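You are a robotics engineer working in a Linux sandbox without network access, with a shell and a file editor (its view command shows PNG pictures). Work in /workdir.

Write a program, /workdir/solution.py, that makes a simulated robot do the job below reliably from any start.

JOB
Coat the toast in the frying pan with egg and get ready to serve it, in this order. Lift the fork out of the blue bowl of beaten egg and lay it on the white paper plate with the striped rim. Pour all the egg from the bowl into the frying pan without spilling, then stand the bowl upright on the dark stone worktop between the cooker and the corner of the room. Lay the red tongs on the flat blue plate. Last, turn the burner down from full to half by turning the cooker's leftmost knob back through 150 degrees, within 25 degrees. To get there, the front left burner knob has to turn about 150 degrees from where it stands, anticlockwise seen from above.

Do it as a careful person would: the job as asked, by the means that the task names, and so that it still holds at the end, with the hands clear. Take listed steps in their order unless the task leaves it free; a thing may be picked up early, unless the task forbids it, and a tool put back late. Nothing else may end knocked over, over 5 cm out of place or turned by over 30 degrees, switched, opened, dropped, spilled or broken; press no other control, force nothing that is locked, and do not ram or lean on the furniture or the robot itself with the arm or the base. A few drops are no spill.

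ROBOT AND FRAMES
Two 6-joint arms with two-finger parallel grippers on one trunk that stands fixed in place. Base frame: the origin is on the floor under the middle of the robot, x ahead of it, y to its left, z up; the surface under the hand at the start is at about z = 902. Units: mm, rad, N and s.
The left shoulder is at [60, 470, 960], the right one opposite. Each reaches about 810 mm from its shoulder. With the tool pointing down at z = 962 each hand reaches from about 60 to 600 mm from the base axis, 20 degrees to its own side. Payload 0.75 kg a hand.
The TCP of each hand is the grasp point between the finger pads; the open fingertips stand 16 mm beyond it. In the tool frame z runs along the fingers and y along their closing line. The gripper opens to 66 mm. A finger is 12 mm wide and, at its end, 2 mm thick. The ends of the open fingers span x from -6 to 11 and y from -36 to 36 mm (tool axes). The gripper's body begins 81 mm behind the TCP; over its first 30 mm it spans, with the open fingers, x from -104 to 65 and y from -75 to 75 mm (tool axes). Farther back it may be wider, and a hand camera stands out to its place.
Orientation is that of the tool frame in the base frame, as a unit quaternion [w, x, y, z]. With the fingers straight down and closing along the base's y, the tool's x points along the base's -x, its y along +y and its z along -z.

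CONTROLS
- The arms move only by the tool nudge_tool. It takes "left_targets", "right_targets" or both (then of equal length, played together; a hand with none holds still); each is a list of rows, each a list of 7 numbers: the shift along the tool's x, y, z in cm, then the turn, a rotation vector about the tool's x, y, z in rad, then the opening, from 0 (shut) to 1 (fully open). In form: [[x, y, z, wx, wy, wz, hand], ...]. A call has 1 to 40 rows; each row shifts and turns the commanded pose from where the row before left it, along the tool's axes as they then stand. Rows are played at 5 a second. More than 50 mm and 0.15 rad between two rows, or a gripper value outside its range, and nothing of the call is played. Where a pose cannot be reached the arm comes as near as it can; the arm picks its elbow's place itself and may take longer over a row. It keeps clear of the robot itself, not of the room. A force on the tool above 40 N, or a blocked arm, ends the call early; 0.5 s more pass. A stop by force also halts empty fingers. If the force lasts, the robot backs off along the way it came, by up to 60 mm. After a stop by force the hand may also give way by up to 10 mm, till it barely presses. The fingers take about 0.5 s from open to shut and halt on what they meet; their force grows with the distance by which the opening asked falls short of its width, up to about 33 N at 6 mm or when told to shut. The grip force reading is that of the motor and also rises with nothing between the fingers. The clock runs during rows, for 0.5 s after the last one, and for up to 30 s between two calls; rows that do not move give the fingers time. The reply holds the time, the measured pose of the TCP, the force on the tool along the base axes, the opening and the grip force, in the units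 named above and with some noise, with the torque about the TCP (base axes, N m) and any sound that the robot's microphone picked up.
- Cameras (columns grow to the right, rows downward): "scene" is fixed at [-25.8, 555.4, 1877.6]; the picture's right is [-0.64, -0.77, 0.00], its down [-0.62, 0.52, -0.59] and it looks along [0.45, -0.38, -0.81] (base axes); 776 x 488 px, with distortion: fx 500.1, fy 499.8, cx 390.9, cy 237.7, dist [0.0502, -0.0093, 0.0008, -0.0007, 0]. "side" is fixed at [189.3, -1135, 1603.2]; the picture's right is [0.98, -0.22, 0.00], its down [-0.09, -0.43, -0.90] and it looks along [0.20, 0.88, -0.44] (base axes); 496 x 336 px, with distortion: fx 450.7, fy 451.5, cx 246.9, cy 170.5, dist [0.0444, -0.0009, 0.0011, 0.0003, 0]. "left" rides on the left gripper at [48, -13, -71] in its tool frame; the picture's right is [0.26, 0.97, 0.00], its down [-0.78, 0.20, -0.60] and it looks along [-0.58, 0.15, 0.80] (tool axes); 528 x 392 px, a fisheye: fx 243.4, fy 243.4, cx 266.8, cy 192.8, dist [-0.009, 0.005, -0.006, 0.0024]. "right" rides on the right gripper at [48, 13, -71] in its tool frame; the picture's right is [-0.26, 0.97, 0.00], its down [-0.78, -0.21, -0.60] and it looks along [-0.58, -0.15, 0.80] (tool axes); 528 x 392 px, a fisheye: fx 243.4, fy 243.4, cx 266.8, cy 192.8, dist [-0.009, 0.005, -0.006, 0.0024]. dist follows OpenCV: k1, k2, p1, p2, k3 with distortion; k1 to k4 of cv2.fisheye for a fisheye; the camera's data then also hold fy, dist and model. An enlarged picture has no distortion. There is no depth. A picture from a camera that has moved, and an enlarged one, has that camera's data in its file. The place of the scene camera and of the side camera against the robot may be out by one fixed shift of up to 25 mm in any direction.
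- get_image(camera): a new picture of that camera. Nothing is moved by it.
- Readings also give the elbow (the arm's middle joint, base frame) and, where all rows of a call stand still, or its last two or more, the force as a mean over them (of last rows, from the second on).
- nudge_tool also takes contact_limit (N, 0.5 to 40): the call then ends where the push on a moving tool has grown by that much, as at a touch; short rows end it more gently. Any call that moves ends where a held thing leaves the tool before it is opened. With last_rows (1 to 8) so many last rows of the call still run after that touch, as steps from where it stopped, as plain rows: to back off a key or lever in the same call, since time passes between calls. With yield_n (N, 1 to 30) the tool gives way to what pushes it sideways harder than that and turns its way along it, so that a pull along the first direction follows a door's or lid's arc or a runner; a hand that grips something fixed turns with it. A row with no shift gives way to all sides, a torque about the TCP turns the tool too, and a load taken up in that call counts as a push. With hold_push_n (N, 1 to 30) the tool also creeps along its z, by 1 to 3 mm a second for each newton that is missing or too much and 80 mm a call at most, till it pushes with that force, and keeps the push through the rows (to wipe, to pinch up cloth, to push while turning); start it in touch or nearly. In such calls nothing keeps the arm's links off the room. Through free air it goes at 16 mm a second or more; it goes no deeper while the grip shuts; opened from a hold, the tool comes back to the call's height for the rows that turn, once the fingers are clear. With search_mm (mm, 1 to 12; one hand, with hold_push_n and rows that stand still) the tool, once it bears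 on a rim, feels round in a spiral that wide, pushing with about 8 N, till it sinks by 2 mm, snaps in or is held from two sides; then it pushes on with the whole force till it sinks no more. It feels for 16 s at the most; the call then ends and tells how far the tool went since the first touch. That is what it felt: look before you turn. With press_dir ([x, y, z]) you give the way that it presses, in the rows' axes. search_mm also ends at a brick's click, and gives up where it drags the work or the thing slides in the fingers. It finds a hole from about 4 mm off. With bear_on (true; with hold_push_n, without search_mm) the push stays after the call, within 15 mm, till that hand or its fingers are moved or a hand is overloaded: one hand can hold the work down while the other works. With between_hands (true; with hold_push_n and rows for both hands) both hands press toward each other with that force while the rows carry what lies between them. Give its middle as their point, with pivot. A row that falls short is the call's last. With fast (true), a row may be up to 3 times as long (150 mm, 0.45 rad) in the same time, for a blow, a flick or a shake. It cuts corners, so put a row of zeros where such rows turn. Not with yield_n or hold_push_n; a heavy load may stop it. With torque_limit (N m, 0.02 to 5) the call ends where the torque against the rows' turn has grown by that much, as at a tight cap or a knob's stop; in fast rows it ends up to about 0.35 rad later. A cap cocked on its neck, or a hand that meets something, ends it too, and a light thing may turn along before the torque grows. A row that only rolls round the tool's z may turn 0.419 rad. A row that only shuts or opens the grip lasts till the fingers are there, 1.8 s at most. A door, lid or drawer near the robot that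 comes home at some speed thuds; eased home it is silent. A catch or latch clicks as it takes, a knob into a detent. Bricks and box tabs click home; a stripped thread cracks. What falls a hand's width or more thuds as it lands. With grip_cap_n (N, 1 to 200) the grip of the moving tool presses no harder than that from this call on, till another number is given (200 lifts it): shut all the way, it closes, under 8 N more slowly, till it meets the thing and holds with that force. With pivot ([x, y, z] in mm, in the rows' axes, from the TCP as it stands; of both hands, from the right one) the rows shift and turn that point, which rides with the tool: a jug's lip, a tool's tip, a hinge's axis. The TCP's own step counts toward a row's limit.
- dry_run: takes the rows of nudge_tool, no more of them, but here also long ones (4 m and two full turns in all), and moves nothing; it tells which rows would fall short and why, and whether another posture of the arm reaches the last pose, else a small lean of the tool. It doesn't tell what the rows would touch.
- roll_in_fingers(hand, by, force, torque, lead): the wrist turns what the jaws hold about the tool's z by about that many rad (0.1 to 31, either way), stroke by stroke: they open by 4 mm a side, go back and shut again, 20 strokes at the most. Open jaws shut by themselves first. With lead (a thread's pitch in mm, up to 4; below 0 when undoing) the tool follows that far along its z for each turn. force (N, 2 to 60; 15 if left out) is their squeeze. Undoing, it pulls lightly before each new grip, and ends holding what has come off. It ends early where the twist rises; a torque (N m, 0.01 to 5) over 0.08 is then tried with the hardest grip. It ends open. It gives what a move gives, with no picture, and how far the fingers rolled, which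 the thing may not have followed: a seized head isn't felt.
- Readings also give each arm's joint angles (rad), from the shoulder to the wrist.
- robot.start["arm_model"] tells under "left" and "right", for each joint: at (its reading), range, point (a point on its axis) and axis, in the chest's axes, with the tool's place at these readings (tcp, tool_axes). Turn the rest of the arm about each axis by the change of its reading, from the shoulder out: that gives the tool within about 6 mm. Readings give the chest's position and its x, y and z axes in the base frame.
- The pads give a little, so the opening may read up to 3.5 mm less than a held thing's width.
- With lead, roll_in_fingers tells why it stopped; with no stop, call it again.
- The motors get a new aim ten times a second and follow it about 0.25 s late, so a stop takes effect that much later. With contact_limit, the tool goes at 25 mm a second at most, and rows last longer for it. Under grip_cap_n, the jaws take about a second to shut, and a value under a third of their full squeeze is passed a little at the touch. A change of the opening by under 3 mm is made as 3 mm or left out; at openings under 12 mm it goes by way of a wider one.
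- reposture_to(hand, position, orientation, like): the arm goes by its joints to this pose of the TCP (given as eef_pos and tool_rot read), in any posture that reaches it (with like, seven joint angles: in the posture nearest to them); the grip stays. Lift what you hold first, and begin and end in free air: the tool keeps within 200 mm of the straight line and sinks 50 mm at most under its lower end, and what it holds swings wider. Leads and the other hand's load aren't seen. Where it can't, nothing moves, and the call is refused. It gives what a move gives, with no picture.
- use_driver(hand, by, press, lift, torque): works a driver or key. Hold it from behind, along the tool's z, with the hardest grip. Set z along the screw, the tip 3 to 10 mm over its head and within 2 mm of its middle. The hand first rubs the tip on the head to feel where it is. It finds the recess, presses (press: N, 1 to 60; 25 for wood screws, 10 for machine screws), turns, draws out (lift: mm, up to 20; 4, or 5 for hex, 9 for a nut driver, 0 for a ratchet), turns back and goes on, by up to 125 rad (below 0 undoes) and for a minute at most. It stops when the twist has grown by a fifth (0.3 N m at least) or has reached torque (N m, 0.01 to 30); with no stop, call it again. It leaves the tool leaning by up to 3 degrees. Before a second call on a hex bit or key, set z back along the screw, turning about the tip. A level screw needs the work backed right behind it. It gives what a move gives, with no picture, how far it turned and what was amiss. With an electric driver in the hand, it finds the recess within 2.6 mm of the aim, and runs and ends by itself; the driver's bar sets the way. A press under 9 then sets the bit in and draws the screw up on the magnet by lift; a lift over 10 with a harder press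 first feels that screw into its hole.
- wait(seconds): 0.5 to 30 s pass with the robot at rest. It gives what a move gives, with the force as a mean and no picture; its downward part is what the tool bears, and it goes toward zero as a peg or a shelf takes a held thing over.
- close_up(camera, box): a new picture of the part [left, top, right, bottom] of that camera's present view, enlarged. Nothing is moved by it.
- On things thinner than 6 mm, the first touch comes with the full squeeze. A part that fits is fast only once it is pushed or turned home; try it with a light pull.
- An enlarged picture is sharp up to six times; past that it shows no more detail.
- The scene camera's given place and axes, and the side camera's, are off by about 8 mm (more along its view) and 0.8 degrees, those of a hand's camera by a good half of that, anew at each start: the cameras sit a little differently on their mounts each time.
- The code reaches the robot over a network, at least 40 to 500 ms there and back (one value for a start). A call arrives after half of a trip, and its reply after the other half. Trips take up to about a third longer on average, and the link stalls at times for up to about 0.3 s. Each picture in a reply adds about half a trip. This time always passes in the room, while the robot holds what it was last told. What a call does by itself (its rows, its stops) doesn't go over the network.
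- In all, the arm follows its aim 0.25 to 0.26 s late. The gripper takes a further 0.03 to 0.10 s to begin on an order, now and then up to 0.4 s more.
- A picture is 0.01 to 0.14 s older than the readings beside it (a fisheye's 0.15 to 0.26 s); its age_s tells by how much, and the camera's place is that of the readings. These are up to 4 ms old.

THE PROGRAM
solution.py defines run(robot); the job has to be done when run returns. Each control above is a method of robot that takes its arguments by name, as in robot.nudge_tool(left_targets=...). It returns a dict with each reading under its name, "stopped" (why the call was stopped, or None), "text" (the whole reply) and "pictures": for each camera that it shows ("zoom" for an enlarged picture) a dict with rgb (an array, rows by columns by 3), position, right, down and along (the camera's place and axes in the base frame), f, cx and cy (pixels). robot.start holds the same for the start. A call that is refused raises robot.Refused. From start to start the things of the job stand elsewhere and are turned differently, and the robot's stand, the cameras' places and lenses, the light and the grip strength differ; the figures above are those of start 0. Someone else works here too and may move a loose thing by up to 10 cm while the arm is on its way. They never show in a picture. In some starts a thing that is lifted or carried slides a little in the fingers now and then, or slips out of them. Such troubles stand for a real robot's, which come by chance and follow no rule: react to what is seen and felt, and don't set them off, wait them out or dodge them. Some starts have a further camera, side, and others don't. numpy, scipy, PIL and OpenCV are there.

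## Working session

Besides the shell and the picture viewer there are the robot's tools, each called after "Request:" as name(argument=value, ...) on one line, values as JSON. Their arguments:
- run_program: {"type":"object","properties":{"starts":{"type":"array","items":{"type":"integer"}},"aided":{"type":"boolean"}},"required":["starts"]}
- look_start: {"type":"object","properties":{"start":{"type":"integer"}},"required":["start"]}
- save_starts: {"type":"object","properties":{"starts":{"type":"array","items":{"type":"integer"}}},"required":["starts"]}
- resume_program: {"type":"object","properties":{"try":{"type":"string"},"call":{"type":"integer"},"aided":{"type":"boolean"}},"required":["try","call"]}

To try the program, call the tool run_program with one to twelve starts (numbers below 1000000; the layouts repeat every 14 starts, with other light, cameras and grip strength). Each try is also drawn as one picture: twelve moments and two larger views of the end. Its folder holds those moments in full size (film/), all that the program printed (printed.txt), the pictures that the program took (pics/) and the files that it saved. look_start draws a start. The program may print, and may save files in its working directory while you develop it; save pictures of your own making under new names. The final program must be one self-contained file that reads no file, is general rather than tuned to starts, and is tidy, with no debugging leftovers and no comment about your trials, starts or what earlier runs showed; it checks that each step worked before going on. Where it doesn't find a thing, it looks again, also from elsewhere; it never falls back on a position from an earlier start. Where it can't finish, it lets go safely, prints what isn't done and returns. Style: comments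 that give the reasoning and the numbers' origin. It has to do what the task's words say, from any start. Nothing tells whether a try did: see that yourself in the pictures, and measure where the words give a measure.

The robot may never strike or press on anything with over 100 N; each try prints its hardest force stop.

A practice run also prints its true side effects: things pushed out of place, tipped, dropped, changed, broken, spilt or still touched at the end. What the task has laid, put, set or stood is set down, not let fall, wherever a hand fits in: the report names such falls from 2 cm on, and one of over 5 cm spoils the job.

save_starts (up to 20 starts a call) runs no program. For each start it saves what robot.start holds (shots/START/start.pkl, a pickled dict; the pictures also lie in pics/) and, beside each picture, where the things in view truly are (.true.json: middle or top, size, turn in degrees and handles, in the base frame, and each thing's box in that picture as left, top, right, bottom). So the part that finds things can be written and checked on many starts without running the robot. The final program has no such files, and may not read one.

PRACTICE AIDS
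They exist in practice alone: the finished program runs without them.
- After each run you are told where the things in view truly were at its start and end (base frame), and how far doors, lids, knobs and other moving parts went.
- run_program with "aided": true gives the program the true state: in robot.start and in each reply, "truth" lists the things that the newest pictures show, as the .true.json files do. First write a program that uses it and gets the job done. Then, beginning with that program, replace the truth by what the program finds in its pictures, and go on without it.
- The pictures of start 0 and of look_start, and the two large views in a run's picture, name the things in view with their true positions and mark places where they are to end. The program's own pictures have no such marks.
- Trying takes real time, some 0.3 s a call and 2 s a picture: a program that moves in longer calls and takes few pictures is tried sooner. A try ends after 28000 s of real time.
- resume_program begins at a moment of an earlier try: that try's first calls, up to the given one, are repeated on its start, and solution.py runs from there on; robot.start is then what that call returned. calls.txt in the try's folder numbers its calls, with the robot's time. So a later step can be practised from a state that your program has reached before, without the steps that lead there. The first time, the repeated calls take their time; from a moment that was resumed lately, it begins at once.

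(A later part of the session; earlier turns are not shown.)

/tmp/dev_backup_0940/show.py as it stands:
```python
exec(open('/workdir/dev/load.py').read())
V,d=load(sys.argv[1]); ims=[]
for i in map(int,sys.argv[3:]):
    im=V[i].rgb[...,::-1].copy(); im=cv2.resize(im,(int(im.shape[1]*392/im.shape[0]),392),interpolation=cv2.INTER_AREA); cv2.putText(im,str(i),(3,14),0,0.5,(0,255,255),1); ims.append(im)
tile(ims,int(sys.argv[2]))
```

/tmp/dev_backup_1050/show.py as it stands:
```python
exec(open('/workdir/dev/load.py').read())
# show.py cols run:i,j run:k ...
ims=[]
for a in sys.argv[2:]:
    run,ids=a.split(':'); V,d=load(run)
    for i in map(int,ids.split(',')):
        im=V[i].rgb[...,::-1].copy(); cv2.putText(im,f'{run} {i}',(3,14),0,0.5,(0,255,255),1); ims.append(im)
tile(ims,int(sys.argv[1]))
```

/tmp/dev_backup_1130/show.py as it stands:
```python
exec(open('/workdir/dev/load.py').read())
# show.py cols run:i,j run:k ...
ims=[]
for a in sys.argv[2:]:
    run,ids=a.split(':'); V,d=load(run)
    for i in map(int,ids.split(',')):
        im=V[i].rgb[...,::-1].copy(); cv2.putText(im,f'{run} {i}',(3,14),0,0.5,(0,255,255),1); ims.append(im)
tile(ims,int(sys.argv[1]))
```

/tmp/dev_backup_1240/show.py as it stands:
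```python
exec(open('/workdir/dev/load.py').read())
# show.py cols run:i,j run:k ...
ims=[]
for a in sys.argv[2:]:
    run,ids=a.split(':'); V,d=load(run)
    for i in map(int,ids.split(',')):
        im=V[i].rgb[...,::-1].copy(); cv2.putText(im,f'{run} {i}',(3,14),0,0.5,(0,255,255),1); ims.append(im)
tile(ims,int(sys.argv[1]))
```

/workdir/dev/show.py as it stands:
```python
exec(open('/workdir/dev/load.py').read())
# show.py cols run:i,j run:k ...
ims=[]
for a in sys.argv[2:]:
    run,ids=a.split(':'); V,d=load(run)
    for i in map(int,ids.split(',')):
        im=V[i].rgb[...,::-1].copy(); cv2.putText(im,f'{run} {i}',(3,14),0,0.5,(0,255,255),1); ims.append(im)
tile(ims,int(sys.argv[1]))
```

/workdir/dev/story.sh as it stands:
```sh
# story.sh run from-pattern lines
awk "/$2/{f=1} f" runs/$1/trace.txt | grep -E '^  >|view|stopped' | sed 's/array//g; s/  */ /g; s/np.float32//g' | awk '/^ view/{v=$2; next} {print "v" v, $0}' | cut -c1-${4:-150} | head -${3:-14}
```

Request:
run_program(starts=[30,31,32,33,34,35,36,37,38,39])

```text
start 30: the program ran to its end; ended at 145 s after 82 calls; force stops 0; side effects: none; picture: runs/017_start30/film.png
truly, at the start (base frame, mm): salad fork middle [514.0, 267.0, 930.0], turned -6.0 degrees; paper plate middle [459.0, 484.0, 923.0], turned -175.0 degrees; plastic bowl middle [515.0, 266.0, 943.0], turned -16.0 degrees; frying pan middle [466.0, 25.0, 955.0], turned 155.0 degrees; corner worktop top [650.0, 410.0, 914.0], turned -90.0 degrees; tongs middle [415.0, -285.0, 929.0], turned -90.0 degrees; side plate middle [581.0, -330.0, 924.0], turned -9.0 degrees; front left burner knob middle [300.0, 52.0, 901.0], turned to 300.0 degrees (shut 0.0, open 300.0); rear right burner knob middle [300.0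, -443.0, 901.0], turned to 0.0 degrees (shut 0.0, open 300.0); front right burner knob middle [300.0, -532.0, 901.0], turned to 0.0 degrees (shut 0.0, open 300.0); oven dial middle [289.0, -335.0, 899.0], turned to 0.0 degrees (shut 0.0, open 280.0); rear left burner knob middle [300.0, -37.0, 901.0], turned to 0.0 degrees (shut 0.0, open 300.0); buttered toast middle [539.0, -8.0, 926.0]
truly, at the end (base frame, mm): salad fork middle [450.0, 494.0, 936.0], turned -44.0 degrees; paper plate middle [459.0, 484.0, 923.0], turned -175.0 degrees; plastic bowl middle [515.0, 266.0, 943.0], turned -16.0 degrees; frying pan middle [466.0, 25.0, 955.0], turned 155.0 degrees; corner worktop top [650.0, 410.0, 914.0], turned -90.0 degrees; tongs middle [415.0, -285.0, 929.0], turned -90.0 degrees; side plate middle [581.0, -330.0, 924.0], turned -9.0 degrees; front left burner knob middle [300.0, 52.0, 901.0], turned to 300.0 degrees (shut 0.0, open 300.0); oven dial middle [289.0, -335.0, 899.0], turned to 0.0 degrees (shut 0.0, open 280.0); rear right burner knob middle [300.0, -443.0, 901.0], turned to 0.0 degrees (shut 0.0, open 300.0); front right burner knob middle [300.0, -532.0, 901.0], turned to 0.0 degrees (shut 0.0, open 300.0); butter pat middle [484.0, 505.0, 921.0]; coffee maker lid middle [314.0, 744.0, 1143.0], turned to -0.0 degrees (shut 0.0, open 95.0); steel carafe middle [326.0, 734.0, 980.0], turned -32.0 degrees; rear left burner knob middle [300.0, -37.0, 901.0], turned to 0.0 degrees (shut 0.0, open 300.0); coffee maker middle [306.0, 785.0, 1026.0], turned 10.0 degrees
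truly, parts that move: front left burner knob turns from 0 (shut) to 300 (open) degrees: 300 at the start, 300 to 300 on the way, 300 at the end; rear right burner knob turns from 0 (shut) to 300 (open) degrees: 0 at the start, 0 to 0 on the way, 0 at the end; front right burner knob turns from 0 (shut) to 300 (open) degrees: 0 at the start, 0 to 0 on the way, 0 at the end; oven dial turns from 0 (shut) to 280 (open) degrees: 0 at the start, 0 to 0 on the way, 0 at the end; rear left burner knob turns from 0 (shut) to 300 (open) degrees: 0 at the start, 0 to 0 on the way, 0 at the end; coffee maker lid turns from 0 (shut) to 95 (open) degrees: -0 at the start, -0 to -0 on the way, -0 at the end; right browning dial turns from 0 (shut) to 250 (open) degrees: 100 at the start, 100 to 100 on the way, 100 at the end; coffee maker switch slides from 0 (shut) to 16 (open) mm: 0 at the start, 0 to 0 on the way, 0 at the end
Stopped while laying the fork on the paper plate: the fork is not to be seen.
Not done: laying the fork on the paper plate; pouring the egg into the pan; standing the bowl on the worktop; laying the tongs on the blue plate; turning the burner down

start 31: the program ran to its end; ended at 286 s after 143 calls; force stops 0; side effects: none; picture: runs/017_start31/film.png
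truly, at the start (base frame, mm): salad fork middle [564.0, 267.0, 930.0], turned -6.0 degrees; paper plate middle [536.0, 539.0, 923.0], turned 93.0 degrees; plastic bowl middle [565.0, 266.0, 943.0], turned -16.0 degrees; frying pan middle [516.0, 25.0, 955.0], turned 155.0 degrees; corner worktop top [700.0, 410.0, 914.0], turned -90.0 degrees; tongs middle [465.0, -285.0, 929.0], turned -90.0 degrees; side plate middle [608.0, -330.0, 924.0], turned -93.0 degrees; front left burner knob middle [350.0, 52.0, 901.0], turned to 300.0 degrees (shut 0.0, open 300.0); rear right burner knob middle [350.0, -443.0, 901.0], turned to 0.0 degrees (shut 0.0, open 300.0); front right burner knob middle [350.0, -532.0, 901.0], turned to 0.0 degrees (shut 0.0, open 300.0); oven dial middle [339.0, -335.0, 899.0], turned to 0.0 degrees (shut 0.0, open 280.0); rear left burner knob middle [350.0, -37.0, 901.0], turned to 0.0 degrees (shut 0.0, open 300.0)
truly, at the end (base frame, mm): salad fork middle [524.0, 536.0, 936.0], turned 16.0 degrees; paper plate middle [536.0, 539.0, 923.0], turned 93.0 degrees; plastic bowl middle [576.0, 284.0, 943.0], turned 1.0 degrees; frying pan middle [516.0, 25.0, 955.0], turned 156.0 degrees; corner worktop top [700.0, 410.0, 914.0], turned -90.0 degrees; tongs middle [613.0, -318.0, 946.0], turned 0.0 degrees; side plate middle [608.0, -330.0, 924.0], turned -93.0 degrees; front left burner knob middle [350.0, 52.0, 901.0], turned to 151.3 degrees (shut 0.0, open 300.0); oven dial middle [339.0, -335.0, 899.0], turned to 0.0 degrees (shut 0.0, open 280.0); rear right burner knob middle [350.0, -443.0, 901.0], turned to 0.0 degrees (shut 0.0, open 300.0); front right burner knob middle [350.0, -532.0, 901.0], turned to 0.0 degrees (shut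 0.0, open 300.0); butter pat middle [556.0, 513.0, 921.0]; coffee maker lid middle [364.0, 744.0, 1143.0], turned to -0.0 degrees (shut 0.0, open 95.0); steel carafe middle [376.0, 734.0, 980.0], turned -32.0 degrees; rear left burner knob middle [350.0, -37.0, 901.0], turned to 0.0 degrees (shut 0.0, open 300.0); coffee maker middle [356.0, 785.0, 1026.0], turned 10.0 degrees
truly, parts that move: front left burner knob turns from 0 (shut) to 300 (open) degrees: 300 at the start, 151.3 to 300 on the way, 151.3 at the end; rear right burner knob turns from 0 (shut) to 300 (open) degrees: 0 at the start, 0 to 0 on the way, 0 at the end; front right burner knob turns from 0 (shut) to 300 (open) degrees: 0 at the start, 0 to 0 on the way, 0 at the end; oven dial turns from 0 (shut) to 280 (open) degrees: 0 at the start, 0 to 0 on the way, 0 at the end; rear left burner knob turns from 0 (shut) to 300 (open) degrees: 0 at the start, 0 to 0 on the way, 0 at the end; coffee maker lid turns from 0 (shut) to 95 (open) degrees: -0 at the start, -0 to -0 on the way, -0 at the end; right browning dial turns from 0 (shut) to 250 (open) degrees: 100 at the start, 100 to 100 on the way, 100 at the end; coffee maker switch slides from 0 (shut) to 16 (open) mm: 0 at the start, 0 to 0 on the way, 0 at the end

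start 32: the program ran to its end; ended at 304 s after 150 calls; force stops 0; side effects: none; picture: runs/017_start32/film.png
truly, at the start (base frame, mm): salad fork middle [564.0, 267.0, 930.0], turned -6.0 degrees; paper plate middle [584.0, 514.0, 923.0], turned 0.0 degrees; plastic bowl middle [565.0, 266.0, 943.0], turned -16.0 degrees; frying pan middle [516.0, 25.0, 955.0], turned 155.0 degrees; corner worktop top [700.0, 410.0, 914.0], turned -90.0 degrees; tongs middle [465.0, -285.0, 929.0], turned -90.0 degrees; side plate middle [618.0, -324.0, 924.0], turned -95.0 degrees; front left burner knob middle [350.0, 52.0, 901.0], turned to 300.0 degrees (shut 0.0, open 300.0); coffee maker switch middle [366.0, 688.0, 1126.0], slid to 0.0 (shut 0.0, open 16.0); rear right burner knob middle [350.0, -443.0, 901.0], turned to 0.0 degrees (shut 0.0, open 300.0); front right burner knob middle [350.0, -532.0, 901.0], turned to 0.0 degrees (shut 0.0, open 300.0); coffee maker lid middle [364.0, 744.0, 1143.0], turned to -0.0 degrees (shut 0.0, open 95.0); oven dial middle [339.0, -335.0, 899.0], turned to 0.0 degrees (shut 0.0, open 280.0); steel carafe middle [376.0, 734.0, 980.0], turned -32.0 degrees; butter pat middle [557.0, 496.0, 921.0]; coffee maker middle [356.0, 785.0, 1026.0], turned 10.0 degrees
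truly, at the end (base frame, mm): salad fork middle [575.0, 521.0, 936.0], turned -30.0 degrees; paper plate middle [584.0, 514.0, 923.0], turned 0.0 degrees; plastic bowl middle [574.0, 284.0, 943.0], turned 1.0 degrees; frying pan middle [516.0, 25.0, 955.0], turned 156.0 degrees; corner worktop top [700.0, 410.0, 914.0], turned -90.0 degrees; tongs middle [629.0, -314.0, 946.0], turned -30.0 degrees; side plate middle [619.0, -324.0, 924.0], turned -95.0 degrees; front left burner knob middle [350.0, 52.0, 901.0], turned to 151.7 degrees (shut 0.0, open 300.0); oven dial middle [339.0, -335.0, 899.0], turned to 0.0 degrees (shut 0.0, open 280.0); rear right burner knob middle [350.0, -443.0, 901.0], turned to 0.0 degrees (shut 0.0, open 300.0); front right burner knob middle [350.0, -532.0, 901.0], turned to 0.0 degrees (shut 0.0, open 300.0); butter pat middle [557.0, 496.0, 921.0]; coffee maker lid middle [364.0, 744.0, 1143.0], turned to -0.0 degrees (shut 0.0, open 95.0); steel carafe middle [376.0, 734.0, 980.0], turned -32.0 degrees; rear left burner knob middle [350.0, -37.0, 901.0], turned to 0.0 degrees (shut 0.0, open 300.0); coffee maker middle [356.0, 785.0, 1026.0], turned 10.0 degrees
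truly, parts that move: front left burner knob turns from 0 (shut) to 300 (open) degrees: 300 at the start, 151.7 to 300 on the way, 151.7 at the end; coffee maker switch slides from 0 (shut) to 16 (open) mm: 0 at the start, 0 to 0 on the way, 0 at the end; rear right burner knob turns from 0 (shut) to 300 (open) degrees: 0 at the start, 0 to 0 on the way, 0 at the end; front right burner knob turns from 0 (shut) to 300 (open) degrees: 0 at the start, 0 to 0 on the way, 0 at the end; coffee maker lid turns from 0 (shut) to 95 (open) degrees: -0 at the start, -0 to -0 on the way, -0 at the end; oven dial turns from 0 (shut) to 280 (open) degrees: 0 at the start, 0 to 0 on the way, 0 at the end; rear left burner knob turns from 0 (shut) to 300 (open) degrees: 0 at the start, 0 to 0 on the way, 0 at the end; pan cabinet drawer slides from 0 (shut) to 392 (open) mm: 0 at the start, 0 to 0 on the way, 0 at the end

start 33: the program ran to its end; ended at 323 s after 178 calls; force stops 0; side effects: none; picture: runs/017_start33/film.png
truly, at the start (base frame, mm): salad fork middle [564.0, 267.0, 930.0], turned -6.0 degrees; paper plate middle [533.0, 519.0, 923.0], turned 72.0 degrees; plastic bowl middle [565.0, 266.0, 943.0], turned -16.0 degrees; frying pan middle [516.0, 25.0, 955.0], turned 155.0 degrees; corner worktop top [700.0, 410.0, 914.0], turned -90.0 degrees; tongs middle [465.0, -285.0, 929.0], turned -90.0 degrees; side plate middle [620.0, -270.0, 924.0], turned -90.0 degrees; front left burner knob middle [350.0, 52.0, 901.0], turned to 300.0 degrees (shut 0.0, open 300.0); rear right burner knob middle [350.0, -443.0, 901.0], turned to 0.0 degrees (shut 0.0, open 300.0); front right burner knob middle [350.0, -532.0, 901.0], turned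 to 0.0 degrees (shut 0.0, open 300.0); oven dial middle [339.0, -335.0, 899.0], turned to 0.0 degrees (shut 0.0, open 280.0); rear left burner knob middle [350.0, -37.0, 901.0], turned to 0.0 degrees (shut 0.0, open 300.0)
truly, at the end (base frame, mm): salad fork middle [520.0, 511.0, 936.0], turned 31.0 degrees; paper plate middle [533.0, 519.0, 923.0], turned 72.0 degrees; plastic bowl middle [567.0, 283.0, 943.0], turned -3.0 degrees; frying pan middle [516.0, 25.0, 955.0], turned 155.0 degrees; corner worktop top [700.0, 410.0, 914.0], turned -90.0 degrees; tongs middle [618.0, -261.0, 946.0], turned 41.0 degrees; side plate middle [620.0, -270.0, 924.0], turned -90.0 degrees; front left burner knob middle [350.0, 52.0, 901.0], turned to 151.0 degrees (shut 0.0, open 300.0); oven dial middle [339.0, -335.0, 899.0], turned to 0.0 degrees (shut 0.0, open 280.0); rear right burner knob middle [350.0, -443.0, 901.0], turned to 0.0 degrees (shut 0.0, open 300.0); front right burner knob middle [350.0, -532.0, 901.0], turned to 0.0 degrees (shut 0.0, open 300.0); coffee maker switch middle [366.0, 688.0, 1126.0], slid to 0.0 (shut 0.0, open 16.0); butter pat middle [543.0, 488.0, 921.0]; coffee maker lid middle [364.0, 744.0, 1143.0], turned to -0.0 degrees (shut 0.0, open 95.0); steel carafe middle [376.0, 734.0, 980.0], turned -32.0 degrees; rear left burner knob middle [350.0, -37.0, 901.0], turned to 0.0 degrees (shut 0.0, open 300.0)
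truly, parts that move: front left burner knob turns from 0 (shut) to 300 (open) degrees: 300 at the start, 151 to 300 on the way, 151 at the end; rear right burner knob turns from 0 (shut) to 300 (open) degrees: 0 at the start, 0 to 0 on the way, 0 at the end; front right burner knob turns from 0 (shut) to 300 (open) degrees: 0 at the start, 0 to 0 on the way, 0 at the end; oven dial turns from 0 (shut) to 280 (open) degrees: 0 at the start, 0 to 0 on the way, 0 at the end; rear left burner knob turns from 0 (shut) to 300 (open) degrees: 0 at the start, 0 to 0 on the way, 0 at the end; coffee maker lid turns from 0 (shut) to 95 (open) degrees: -0 at the start, -0 to -0 on the way, -0 at the end; right browning dial turns from 0 (shut) to 250 (open) degrees: 100 at the start, 100 to 100 on the way, 100 at the end; coffee maker switch slides from 0 (shut) to 16 (open) mm: 0 at the start, 0 to 0 on the way, 0 at the end

start 34: the program ran to its end; ended at 271 s after 147 calls; force stops 0; side effects: none; picture: runs/017_start34/film.png
truly, at the start (base frame, mm): salad fork middle [514.0, 267.0, 930.0], turned -6.0 degrees; paper plate middle [549.0, 593.0, 923.0], turned 30.0 degrees; plastic bowl middle [515.0, 266.0, 943.0], turned -16.0 degrees; frying pan middle [466.0, 25.0, 955.0], turned 155.0 degrees; corner worktop top [650.0, 410.0, 914.0], turned -90.0 degrees; tongs middle [415.0, -285.0, 929.0], turned -90.0 degrees; side plate middle [570.0, -270.0, 924.0], turned -90.0 degrees; front left burner knob middle [300.0, 52.0, 901.0], turned to 300.0 degrees (shut 0.0, open 300.0); rear right burner knob middle [300.0, -443.0, 901.0], turned to 0.0 degrees (shut 0.0, open 300.0); front right burner knob middle [300.0, -532.0, 901.0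], turned to 0.0 degrees (shut 0.0, open 300.0); oven dial middle [289.0, -335.0, 899.0], turned to 0.0 degrees (shut 0.0, open 280.0); rear left burner knob middle [300.0, -37.0, 901.0], turned to 0.0 degrees (shut 0.0, open 300.0); buttered toast middle [539.0, -8.0, 926.0]
truly, at the end (base frame, mm): salad fork middle [537.0, 593.0, 936.0], turned 0.0 degrees; paper plate middle [549.0, 593.0, 923.0], turned 30.0 degrees; plastic bowl middle [525.0, 275.0, 943.0], turned -2.0 degrees; frying pan middle [466.0, 25.0, 955.0], turned 155.0 degrees; corner worktop top [650.0, 410.0, 914.0], turned -90.0 degrees; tongs middle [580.0, -257.0, 946.0], turned -33.0 degrees; side plate middle [570.0, -271.0, 924.0], turned -89.0 degrees; front left burner knob middle [300.0, 52.0, 901.0], turned to 147.9 degrees (shut 0.0, open 300.0); oven dial middle [289.0, -335.0, 899.0], turned to 0.0 degrees (shut 0.0, open 280.0); rear right burner knob middle [300.0, -443.0, 901.0], turned to 0.0 degrees (shut 0.0, open 300.0); front right burner knob middle [300.0, -532.0, 901.0], turned to 0.0 degrees (shut 0.0, open 300.0); coffee maker lid middle [314.0, 744.0, 1143.0], turned to -0.0 degrees (shut 0.0, open 95.0); butter pat middle [535.0, 564.0, 921.0]; steel carafe middle [326.0, 734.0, 980.0], turned -32.0 degrees; rear left burner knob middle [300.0, -37.0, 901.0], turned to 0.0 degrees (shut 0.0, open 300.0); coffee maker middle [306.0, 785.0, 1026.0], turned 10.0 degrees
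truly, parts that move: front left burner knob turns from 0 (shut) to 300 (open) degrees: 300 at the start, 147.9 to 300 on the way, 147.9 at the end; rear right burner knob turns from 0 (shut) to 300 (open) degrees: 0 at the start, 0 to 0 on the way, 0 at the end; front right burner knob turns from 0 (shut) to 300 (open) degrees: 0 at the start, 0 to 0 on the way, 0 at the end; oven dial turns from 0 (shut) to 280 (open) degrees: 0 at the start, 0 to 0 on the way, 0 at the end; rear left burner knob turns from 0 (shut) to 300 (open) degrees: 0 at the start, 0 to 0 on the way, 0 at the end; coffee maker switch slides from 0 (shut) to 16 (open) mm: 0 at the start, 0 to 0 on the way, 0 at the end; coffee maker lid turns from 0 (shut) to 95 (open) degrees: -0 at the start, -0 to -0 on the way, -0 at the end; right browning dial turns from 0 (shut) to 250 (open) degrees: 100 at the start, 100 to 100 on the way, 100 at the end

start 35: the program ran to its end; ended at 286 s after 147 calls; force stops 0; side effects: none; picture: runs/017_start35/film.png
truly, at the start (base frame, mm): salad fork middle [564.0, 267.0, 930.0], turned -6.0 degrees; paper plate middle [525.0, 502.0, 923.0], turned -70.0 degrees; plastic bowl middle [565.0, 266.0, 943.0], turned -16.0 degrees; frying pan middle [516.0, 25.0, 955.0], turned 155.0 degrees; corner worktop top [700.0, 410.0, 914.0], turned -90.0 degrees; tongs middle [465.0, -285.0, 929.0], turned -90.0 degrees; side plate middle [629.0, -314.0, 924.0], turned -103.0 degrees; front left burner knob middle [350.0, 52.0, 901.0], turned to 300.0 degrees (shut 0.0, open 300.0); rear right burner knob middle [350.0, -443.0, 901.0], turned to 0.0 degrees (shut 0.0, open 300.0); front right burner knob middle [350.0, -532.0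, 901.0], turned to 0.0 degrees (shut 0.0, open 300.0); oven dial middle [339.0, -335.0, 899.0], turned to 0.0 degrees (shut 0.0, open 280.0); rear left burner knob middle [350.0, -37.0, 901.0], turned to 0.0 degrees (shut 0.0, open 300.0)
truly, at the end (base frame, mm): salad fork middle [513.0, 493.0, 936.0], turned 30.0 degrees; paper plate middle [525.0, 502.0, 923.0], turned -70.0 degrees; plastic bowl middle [577.0, 279.0, 943.0], turned 0.0 degrees; frying pan middle [516.0, 25.0, 955.0], turned 156.0 degrees; corner worktop top [700.0, 410.0, 914.0], turned -90.0 degrees; tongs middle [645.0, -323.0, 946.0], turned -136.0 degrees; side plate middle [629.0, -314.0, 924.0], turned -103.0 degrees; front left burner knob middle [350.0, 52.0, 901.0], turned to 150.1 degrees (shut 0.0, open 300.0); oven dial middle [339.0, -335.0, 899.0], turned to 0.0 degrees (shut 0.0, open 280.0); rear right burner knob middle [350.0, -443.0, 901.0], turned to 0.0 degrees (shut 0.0, open 300.0); front right burner knob middle [350.0, -532.0, 901.0], turned to 0.0 degrees (shut 0.0, open 300.0); butter pat middle [498.0, 521.0, 921.0]; coffee maker lid middle [364.0, 744.0, 1143.0], turned to -0.0 degrees (shut 0.0, open 95.0); steel carafe middle [376.0, 734.0, 980.0], turned -32.0 degrees; rear left burner knob middle [350.0, -37.0, 901.0], turned to 0.0 degrees (shut 0.0, open 300.0); coffee maker middle [356.0, 785.0, 1026.0], turned 10.0 degrees
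truly, parts that move: front left burner knob turns from 0 (shut) to 300 (open) degrees: 300 at the start, 150.1 to 300 on the way, 150.1 at the end; rear right burner knob turns from 0 (shut) to 300 (open) degrees: 0 at the start, 0 to 0 on the way, 0 at the end; front right burner knob turns from 0 (shut) to 300 (open) degrees: 0 at the start, 0 to 0 on the way, 0 at the end; oven dial turns from 0 (shut) to 280 (open) degrees: 0 at the start, 0 to 0 on the way, 0 at the end; rear left burner knob turns from 0 (shut) to 300 (open) degrees: 0 at the start, 0 to 0 on the way, 0 at the end; coffee maker lid turns from 0 (shut) to 95 (open) degrees: -0 at the start, -0 to -0 on the way, -0 at the end; right browning dial turns from 0 (shut) to 250 (open) degrees: 100 at the start, 100 to 100 on the way, 100 at the end; coffee maker switch slides from 0 (shut) to 16 (open) mm: 0 at the start, 0 to 0 on the way, 0 at the end

start 36: the program ran to its end; ended at 332 s after 159 calls; force stops 0; side effects: none; picture: runs/017_start36/film.png
truly, at the start (base frame, mm): salad fork middle [564.0, 317.0, 930.0], turned -6.0 degrees; paper plate middle [612.0, 586.0, 923.0], turned -14.0 degrees; plastic bowl middle [565.0, 316.0, 943.0], turned -16.0 degrees; frying pan middle [516.0, 75.0, 955.0], turned 155.0 degrees; corner worktop top [700.0, 460.0, 914.0], turned -90.0 degrees; tongs middle [465.0, -235.0, 929.0], turned -90.0 degrees; side plate middle [620.0, -220.0, 924.0], turned -90.0 degrees; front left burner knob middle [350.0, 102.0, 901.0], turned to 300.0 degrees (shut 0.0, open 300.0); front right burner knob middle [350.0, -482.0, 901.0], turned to 0.0 degrees (shut 0.0, open 300.0); rear right burner knob middle [350.0, -393.0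, 901.0], turned to 0.0 degrees (shut 0.0, open 300.0); oven dial middle [339.0, -285.0, 899.0], turned to 0.0 degrees (shut 0.0, open 280.0); rear left burner knob middle [350.0, 13.0, 901.0], turned to 0.0 degrees (shut 0.0, open 300.0); buttered toast middle [589.0, 42.0, 926.0]
truly, at the end (base frame, mm): salad fork middle [601.0, 596.0, 936.0], turned -16.0 degrees; paper plate middle [612.0, 586.0, 923.0], turned -14.0 degrees; plastic bowl middle [567.0, 331.0, 943.0], turned -34.0 degrees; frying pan middle [516.0, 75.0, 955.0], turned 155.0 degrees; corner worktop top [700.0, 460.0, 914.0], turned -90.0 degrees; tongs middle [633.0, -230.0, 946.0], turned -122.0 degrees; side plate middle [620.0, -220.0, 924.0], turned -90.0 degrees; front left burner knob middle [350.0, 102.0, 901.0], turned to 149.4 degrees (shut 0.0, open 300.0); rear right burner knob middle [350.0, -393.0, 901.0], turned to 0.0 degrees (shut 0.0, open 300.0); oven dial middle [339.0, -285.0, 899.0], turned to 0.0 degrees (shut 0.0, open 280.0); front right burner knob middle [350.0, -482.0, 901.0], turned to 0.0 degrees (shut 0.0, open 300.0); coffee maker switch middle [366.0, 738.0, 1126.0], slid to 0.0 (shut 0.0, open 16.0); butter pat middle [582.0, 574.0, 921.0]; coffee maker lid middle [364.0, 794.0, 1143.0], turned to -0.0 degrees (shut 0.0, open 95.0); rear left burner knob middle [350.0, 13.0, 901.0], turned to 0.0 degrees (shut 0.0, open 300.0)
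truly, parts that move: front left burner knob turns from 0 (shut) to 300 (open) degrees: 300 at the start, 149.4 to 300 on the way, 149.4 at the end; front right burner knob turns from 0 (shut) to 300 (open) degrees: 0 at the start, 0 to 0 on the way, 0 at the end; rear right burner knob turns from 0 (shut) to 300 (open) degrees: 0 at the start, 0 to 0 on the way, 0 at the end; oven dial turns from 0 (shut) to 280 (open) degrees: 0 at the start, 0 to 0 on the way, 0 at the end; rear left burner knob turns from 0 (shut) to 300 (open) degrees: 0 at the start, 0 to 0 on the way, 0 at the end; pan cabinet drawer slides from 0 (shut) to 392 (open) mm: 0 at the start, 0 to 0 on the way, 0 at the end; coffee maker switch slides from 0 (shut) to 16 (open) mm: 0 at the start, 0 to 0 on the way, 0 at the end; coffee maker lid turns from 0 (shut) to 95 (open) degrees: -0 at the start, -0 to -0 on the way, -0 at the end

start 37: the program ran to its end; ended at 316 s after 156 calls; force stops 0; side effects: none; picture: runs/017_start37/film.png
truly, at the start (base frame, mm): salad fork middle [564.0, 267.0, 930.0], turned -6.0 degrees; paper plate middle [603.0, 486.0, 923.0], turned -175.0 degrees; plastic bowl middle [565.0, 266.0, 943.0], turned -16.0 degrees; frying pan middle [516.0, 25.0, 955.0], turned 155.0 degrees; corner worktop top [700.0, 410.0, 914.0], turned -90.0 degrees; tongs middle [465.0, -285.0, 929.0], turned -90.0 degrees; side plate middle [620.0, -326.0, 924.0], turned -104.0 degrees; front left burner knob middle [350.0, 52.0, 901.0], turned to 300.0 degrees (shut 0.0, open 300.0); rear right burner knob middle [350.0, -443.0, 901.0], turned to 0.0 degrees (shut 0.0, open 300.0); front right burner knob middle [350.0, -532.0, 901.0], turned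 to 0.0 degrees (shut 0.0, open 300.0); oven dial middle [339.0, -335.0, 899.0], turned to 0.0 degrees (shut 0.0, open 280.0); rear left burner knob middle [350.0, -37.0, 901.0], turned to 0.0 degrees (shut 0.0, open 300.0)
truly, at the end (base frame, mm): salad fork middle [594.0, 497.0, 936.0], turned -45.0 degrees; paper plate middle [603.0, 486.0, 923.0], turned -175.0 degrees; plastic bowl middle [546.0, 282.0, 943.0], turned -4.0 degrees; frying pan middle [516.0, 25.0, 955.0], turned 155.0 degrees; corner worktop top [700.0, 410.0, 914.0], turned -90.0 degrees; tongs middle [631.0, -314.0, 946.0], turned -32.0 degrees; side plate middle [620.0, -326.0, 924.0], turned -104.0 degrees; front left burner knob middle [350.0, 52.0, 901.0], turned to 149.6 degrees (shut 0.0, open 300.0); oven dial middle [339.0, -335.0, 899.0], turned to 0.0 degrees (shut 0.0, open 280.0); rear right burner knob middle [350.0, -443.0, 901.0], turned to 0.0 degrees (shut 0.0, open 300.0); front right burner knob middle [350.0, -532.0, 901.0], turned to 0.0 degrees (shut 0.0, open 300.0); coffee maker switch middle [366.0, 688.0, 1126.0], slid to 0.0 (shut 0.0, open 16.0); coffee maker lid middle [364.0, 744.0, 1143.0], turned to -0.0 degrees (shut 0.0, open 95.0); steel carafe middle [376.0, 734.0, 980.0], turned -32.0 degrees; rear left burner knob middle [350.0, -37.0, 901.0], turned to 0.0 degrees (shut 0.0, open 300.0); butter pat middle [628.0, 507.0, 921.0]
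truly, parts that move: front left burner knob turns from 0 (shut) to 300 (open) degrees: 300 at the start, 149.6 to 300 on the way, 149.6 at the end; rear right burner knob turns from 0 (shut) to 300 (open) degrees: 0 at the start, 0 to 0 on the way, 0 at the end; front right burner knob turns from 0 (shut) to 300 (open) degrees: 0 at the start, 0 to 0 on the way, 0 at the end; oven dial turns from 0 (shut) to 280 (open) degrees: 0 at the start, 0 to 0 on the way, 0 at the end; rear left burner knob turns from 0 (shut) to 300 (open) degrees: 0 at the start, 0 to 0 on the way, 0 at the end; coffee maker lid turns from 0 (shut) to 95 (open) degrees: -0 at the start, -0 to -0 on the way, -0 at the end; right browning dial turns from 0 (shut) to 250 (open) degrees: 100 at the start, 100 to 100 on the way, 100 at the end; coffee maker switch slides from 0 (shut) to 16 (open) mm: 0 at the start, 0 to 0 on the way, 0 at the end

start 38: the program ran to its end; ended at 305 s after 157 calls; force stops 0; side effects: none; picture: runs/017_start38/film.png
truly, at the start (base frame, mm): salad fork middle [514.0, 267.0, 930.0], turned -6.0 degrees; paper plate middle [480.0, 516.0, 923.0], turned 158.0 degrees; plastic bowl middle [515.0, 266.0, 943.0], turned -16.0 degrees; frying pan middle [466.0, 25.0, 955.0], turned 155.0 degrees; corner worktop top [650.0, 410.0, 914.0], turned -90.0 degrees; tongs middle [415.0, -285.0, 929.0], turned -90.0 degrees; side plate middle [554.0, -302.0, 924.0], turned 93.0 degrees; front left burner knob middle [300.0, 52.0, 901.0], turned to 300.0 degrees (shut 0.0, open 300.0); rear right burner knob middle [300.0, -443.0, 901.0], turned to 0.0 degrees (shut 0.0, open 300.0); front right burner knob middle [300.0, -532.0,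 901.0], turned to 0.0 degrees (shut 0.0, open 300.0); oven dial middle [289.0, -335.0, 899.0], turned to 0.0 degrees (shut 0.0, open 280.0); rear left burner knob middle [300.0, -37.0, 901.0], turned to 0.0 degrees (shut 0.0, open 300.0)
truly, at the end (base frame, mm): salad fork middle [463.0, 517.0, 936.0], turned 1.0 degrees; paper plate middle [480.0, 516.0, 923.0], turned 158.0 degrees; plastic bowl middle [515.0, 284.0, 943.0], turned -3.0 degrees; frying pan middle [466.0, 25.0, 955.0], turned 156.0 degrees; corner worktop top [650.0, 410.0, 914.0], turned -90.0 degrees; tongs middle [566.0, -291.0, 946.0], turned -44.0 degrees; side plate middle [554.0, -302.0, 924.0], turned 93.0 degrees; front left burner knob middle [300.0, 52.0, 901.0], turned to 152.0 degrees (shut 0.0, open 300.0); oven dial middle [289.0, -335.0, 899.0], turned to 0.0 degrees (shut 0.0, open 280.0); rear right burner knob middle [300.0, -443.0, 901.0], turned to 0.0 degrees (shut 0.0, open 300.0); front right burner knob middle [300.0, -532.0, 901.0], turned to 0.0 degrees (shut 0.0, open 300.0); coffee maker switch middle [316.0, 688.0, 1126.0], slid to 0.0 (shut 0.0, open 16.0); butter pat middle [506.0, 523.0, 921.0]; coffee maker lid middle [314.0, 744.0, 1143.0], turned to -0.0 degrees (shut 0.0, open 95.0); steel carafe middle [326.0, 734.0, 980.0], turned -32.0 degrees; rear left burner knob middle [300.0, -37.0, 901.0], turned to 0.0 degrees (shut 0.0, open 300.0)
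truly, parts that move: front left burner knob turns from 0 (shut) to 300 (open) degrees: 300 at the start, 151.6 to 300 on the way, 152 at the end; rear right burner knob turns from 0 (shut) to 300 (open) degrees: 0 at the start, 0 to 0 on the way, 0 at the end; front right burner knob turns from 0 (shut) to 300 (open) degrees: 0 at the start, 0 to 0 on the way, 0 at the end; oven dial turns from 0 (shut) to 280 (open) degrees: 0 at the start, 0 to 0 on the way, 0 at the end; rear left burner knob turns from 0 (shut) to 300 (open) degrees: 0 at the start, 0 to 0 on the way, 0 at the end; pan cabinet drawer slides from 0 (shut) to 392 (open) mm: 0 at the start, 0 to 0 on the way, 0 at the end; coffee maker switch slides from 0 (shut) to 16 (open) mm: 0 at the start, 0 to 0 on the way, 0 at the end; coffee maker lid turns from 0 (shut) to 95 (open) degrees: -0 at the start, -0 to -0 on the way, -0 at the end

start 39: the program ran to its end; ended at 288 s after 148 calls; force stops 0; side effects: none; picture: runs/017_start39/film.png
truly, at the start (base frame, mm): salad fork middle [514.0, 317.0, 930.0], turned -6.0 degrees; paper plate middle [586.0, 622.0, 923.0], turned 5.0 degrees; plastic bowl middle [515.0, 316.0, 943.0], turned -16.0 degrees; frying pan middle [466.0, 75.0, 955.0], turned 155.0 degrees; corner worktop top [650.0, 460.0, 914.0], turned -90.0 degrees; tongs middle [415.0, -235.0, 929.0], turned -90.0 degrees; side plate middle [583.0, -255.0, 924.0], turned 176.0 degrees; front left burner knob middle [300.0, 102.0, 901.0], turned to 300.0 degrees (shut 0.0, open 300.0); front right burner knob middle [300.0, -482.0, 901.0], turned to 0.0 degrees (shut 0.0, open 300.0); rear right burner knob middle [300.0, -393.0, 901.0], turned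 to 0.0 degrees (shut 0.0, open 300.0); oven dial middle [289.0, -285.0, 899.0], turned to 0.0 degrees (shut 0.0, open 280.0); rear left burner knob middle [300.0, 13.0, 901.0], turned to 0.0 degrees (shut 0.0, open 300.0); dinner plate middle [565.0, -720.0, 926.0], turned -90.0 degrees; buttered toast middle [539.0, 42.0, 926.0]
truly, at the end (base frame, mm): salad fork middle [571.0, 628.0, 936.0], turned -14.0 degrees; paper plate middle [586.0, 622.0, 923.0], turned 5.0 degrees; plastic bowl middle [517.0, 334.0, 943.0], turned -10.0 degrees; frying pan middle [466.0, 75.0, 955.0], turned 155.0 degrees; corner worktop top [650.0, 460.0, 914.0], turned -90.0 degrees; tongs middle [597.0, -264.0, 946.0], turned -120.0 degrees; side plate middle [583.0, -255.0, 924.0], turned 175.0 degrees; front left burner knob middle [300.0, 102.0, 901.0], turned to 145.8 degrees (shut 0.0, open 300.0); rear right burner knob middle [300.0, -393.0, 901.0], turned to 0.0 degrees (shut 0.0, open 300.0); oven dial middle [289.0, -285.0, 899.0], turned to 0.0 degrees (shut 0.0, open 280.0); front right burner knob middle [300.0, -482.0, 901.0], turned to 0.0 degrees (shut 0.0, open 300.0); coffee maker switch middle [316.0, 738.0, 1126.0], slid to 0.0 (shut 0.0, open 16.0); butter pat middle [561.0, 601.0, 921.0]; coffee maker lid middle [314.0, 794.0, 1143.0], turned to -0.0 degrees (shut 0.0, open 95.0); rear left burner knob middle [300.0, 13.0, 901.0], turned to 0.0 degrees (shut 0.0, open 300.0)
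truly, parts that move: front left burner knob turns from 0 (shut) to 300 (open) degrees: 300 at the start, 145.8 to 300 on the way, 145.8 at the end; front right burner knob turns from 0 (shut) to 300 (open) degrees: 0 at the start, 0 to 0 on the way, 0 at the end; rear right burner knob turns from 0 (shut) to 300 (open) degrees: 0 at the start, 0 to 0 on the way, 0 at the end; oven dial turns from 0 (shut) to 280 (open) degrees: 0 at the start, 0 to 0 on the way, 0 at the end; rear left burner knob turns from 0 (shut) to 300 (open) degrees: 0 at the start, 0 to 0 on the way, 0 at the end; pan cabinet drawer slides from 0 (shut) to 392 (open) mm: 0 at the start, 0 to 0 on the way, 0 at the end; coffee maker switch slides from 0 (shut) to 16 (open) mm: 0 at the start, 0 to 0 on the way, 0 at the end; coffee maker lid turns from 0 (shut) to 95 (open) degrees: -0 at the start, -0 to -0 on the way, -0 at the end
```

```bash
cd /workdir; sh dev/story.sh 017_start30 '> lay' 10 330; echo; sh dev/story.sh 017_start33 'STEP laying the fork' 60 130; grep -h '> egg' runs/017*/trace.txt | tr '\n' ' '; python3 dev/show.py 3 017_start30:27,28,29,30
```

```text
v  > lay 8.236 -45.0
v27  > plate (([460.2, 483.8, 927.2]), score=0.002)
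v28  > fork (([484.1, 471.5, 932.6]), score=0.518, yaw=2.391) [(0.81, ([511.3, 266.3, 937.6]), 354), (0.79, ([511.3, 266.3, 937.6]), 354), (0.52, ([484.1, 471.5, 932.6]), 137)]
v29  > fork (([446.8, 500.6, 932.6]), score=0.606, yaw=5.497) [(0.79, ([511.3, 266.3, 937.6]), 354), (0.52, ([484.1, 471.5, 932.6]), 137), (0.61, ([446.8, 500.6, 932.6]), 315)]
v30  > fork (([482.1, 475.4, 932.6]), score=0.519, yaw=2.426) [(0.52, ([484.1, 471.5, 932.6]), 137), (0.61, ([446.8, 500.6, 932.6]), 315), (0.52, ([482.1, 475.4, 932.6]), 139)]
v31  > fork (([433.6, 514.5, 932.6]), score=0.548, yaw=5.550) [(0.61, ([446.8, 500.6, 932.6]), 315), (0.52, ([482.1, 475.4, 932.6]), 139), (0.55, ([433.6, 514.5, 932.6]), 318)]
v32  > fork (([482. , 479.6, 932.6]), score=0.530, yaw=2.495) [(0.52, ([482.1, 475.4, 932.6]), 139), (0.55, ([433.6, 514.5, 932.6]), 318), (0.53, ([482. , 479.6, 932.6]), 143)]
v33  > fork (([433.7, 513.7, 932.6]), score=0.588, yaw=5.567) [(0.55, ([433.6, 514.5, 932.6]), 318), (0.53, ([482. , 479.6, 932.6]), 143), (0.59, ([433.7, 513.7, 932.6]), 319)]
v34  > fork (([482.1, 473.6, 932.6]), score=0.515, yaw=2.391) [(0.53, ([482. , 479.6, 932.6]), 143), (0.59, ([433.7, 513.7, 932.6]), 319), (0.52, ([482.1, 473.6, 932.6]), 137)]

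v  > STEP laying the fork on the paper plate
v23  > bowl (([563.3, 265.2, 970.8]), score=0.002, ears=2.862) 
v24  > fork (([558.5, 267.2, 935.8]), score=0.807, yaw=6.161) [(0.81, ([558.5, 267.2, 935.8]), 353)]
v24  > grip [-1. 0. 4.9]
v25  > in place (([560.5, 266.2, 935.8]), score=0.760, yaw=6.161)
v26  > in place (([562.5, 265.2, 935.8]), score=0.683, yaw=6.161)
v26  > lay 3.861 29.999
v27  > plate (([532.8, 518.5, 925.4]), score=0.002)
v28  > fork (([516.7, 508.3, 930.8]), score=0.540, yaw=0.541) [(0.76, ([560.5, 266.2, 935.8]), 353), (0.68, ([562.5, 265.2, 935.8]
v28  > STEP pouring the egg into the pan
v29  > pan (([588.6, -12. , 962.8]), score=0.002) 
v30  > right sees pan (([594.3, -9.9, 969.2]), score=0.001)
v31  > bowl (([563.6, 265.2, 970.7]), score=0.002, ears=2.827) 
v31  > rim grip 38.018 90.0 [ 87. 1.9 -12. ]
v32  > bowl now [559.6 269.2 970.8]
v33  > bowl now [563.6 269.2 970.8]
v34  > seat True (([-0.2, -0. , 0.4]), ([ 0.7, -0.9, 1.6]), 48, 59)
v34  > pour 24.139 (([-135., 135.]), 45)
v36  > seat True (([-0.9, -0.1, 1. ]), ([5.4, 3.3, 2.5]), 38, 63)
v36  > pan (([588.8, -11.6, 962.2]), score=0.001)
v36  > pour 18.415 (([-135., 135.]), 30)
v38  > seat True (([ 0.1, 0. , -0.1]), ([-5.2, -5.6, -0.1]), 46, 59)
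v38  > pan (([588.9, -11.5, 962. ]), score=0.001)
v38  > pour 18.091 (([-135., 135.]), 30)
v40  > seat True (([0. , 0. , 2.5]), ([ 3.6, -0.3, 0.7]), 46, 60)
v40  > pan (([588.6, -11.5, 961.7]), score=0.001)
v41  > seat True (([0.2, 0. , 0.2]), ([ 1.1, -0.1, 0.3]), 42, 59)
v42  > seat True (([0.1, 0. , 0.3]), ([ 0.2, -0.3, -0.3]), 46, 59)
v43  > seat True (([ 0.5, 0. , -0.5]), ([0.3, 1. , 0.5]), 47, 59)
v44  > seat True (([ 0.6, 0. , -0.9]), ([0.4, 1.4, 0.7]), 48, 60)
v45  > seat True (([ 0.8, 0. , -1. ]), ([0. , 1.6, 0.1]), 47, 59)
v46  > seat True (([-0.1, -0. , 0.3]), ([0.4, 1.7, 1. ]), 41, 61)
v48  > egg 0.0 0.822
v48  > STEP standing the bowl on the worktop
v48  > stand [565.1 283.2 970.8]
v49  > seat True (([ 0.4, 0. , -0.6]), ([-0.6, 2.1, 0. ]), 47, 60)
v50  > bowl (([565.8, 282.8, 970.7]), score=0.003, ears=3.071) 
v50  > STEP laying the tongs on the blue plate
v51  > tongs (([ 444.8, -281. , 928.8]), score=0.530, yaw=4.729) 
v51  > grip [-33.3 0. 7.3]
v52  > in place (([ 444.8, -283. , 928.8]), score=0.739, yaw=4.694)
v53  > in place (([ 448.8, -253. , 928.8]), score=0.359, yaw=4.764)
v53  > lay 14.015 45.0
v54  > plate (([ 614.4, -270.1, 926.7]), score=0.002)
v55  > tongs (([ 574.8, -308.8, 942.8]), score=0.704, yaw=0.785) 
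v56  > tongs (([ 575. , -309. , 942.8]), score=0.648, yaw=0.785) 
v56  > grip [-81.7 0. 7.8]
v57  > in place (([ 577. , -309. , 942.8]), score=0.738, yaw=0.785)
v58  > in place (([ 577. , -307. , 942.8]), score=0.715, yaw=0.785)
v58  > lay 0.034 45.0
v59  > plate (([ 614.9, -270.1, 925.6]), score=0.001)
v60  > tongs (([ 623.3, -273.3, 942.8]), score=0.710, yaw=0.698) 
v60  > STEP turning the burner down
v61  > pan (([587.9, -11.8, 962.6]), score=0.002) 
v62  > knob None (([350.4, 52.8, 888.6]), 59.000, 0.370) [0.2 0.5 0.2 0.2 0.2]
v62  > turn 150.000 [24.1 16. 60. 3.1 59.2 17.4]
v63  > knob None (([350.3, 52.9, 889.2]), 212.0, 0.351) [0.2 0.3 0.2 0.2 0.2]
  > egg 0.0 0.860   > egg 0.0 0.959   > egg 0.0 0.822   > egg 0.0 0.860   > egg 0.0 0.924   > egg 0.0 0.896   > egg 0.0 0.952   > egg 0.0 0.925   > egg 0.0 0.849 
```

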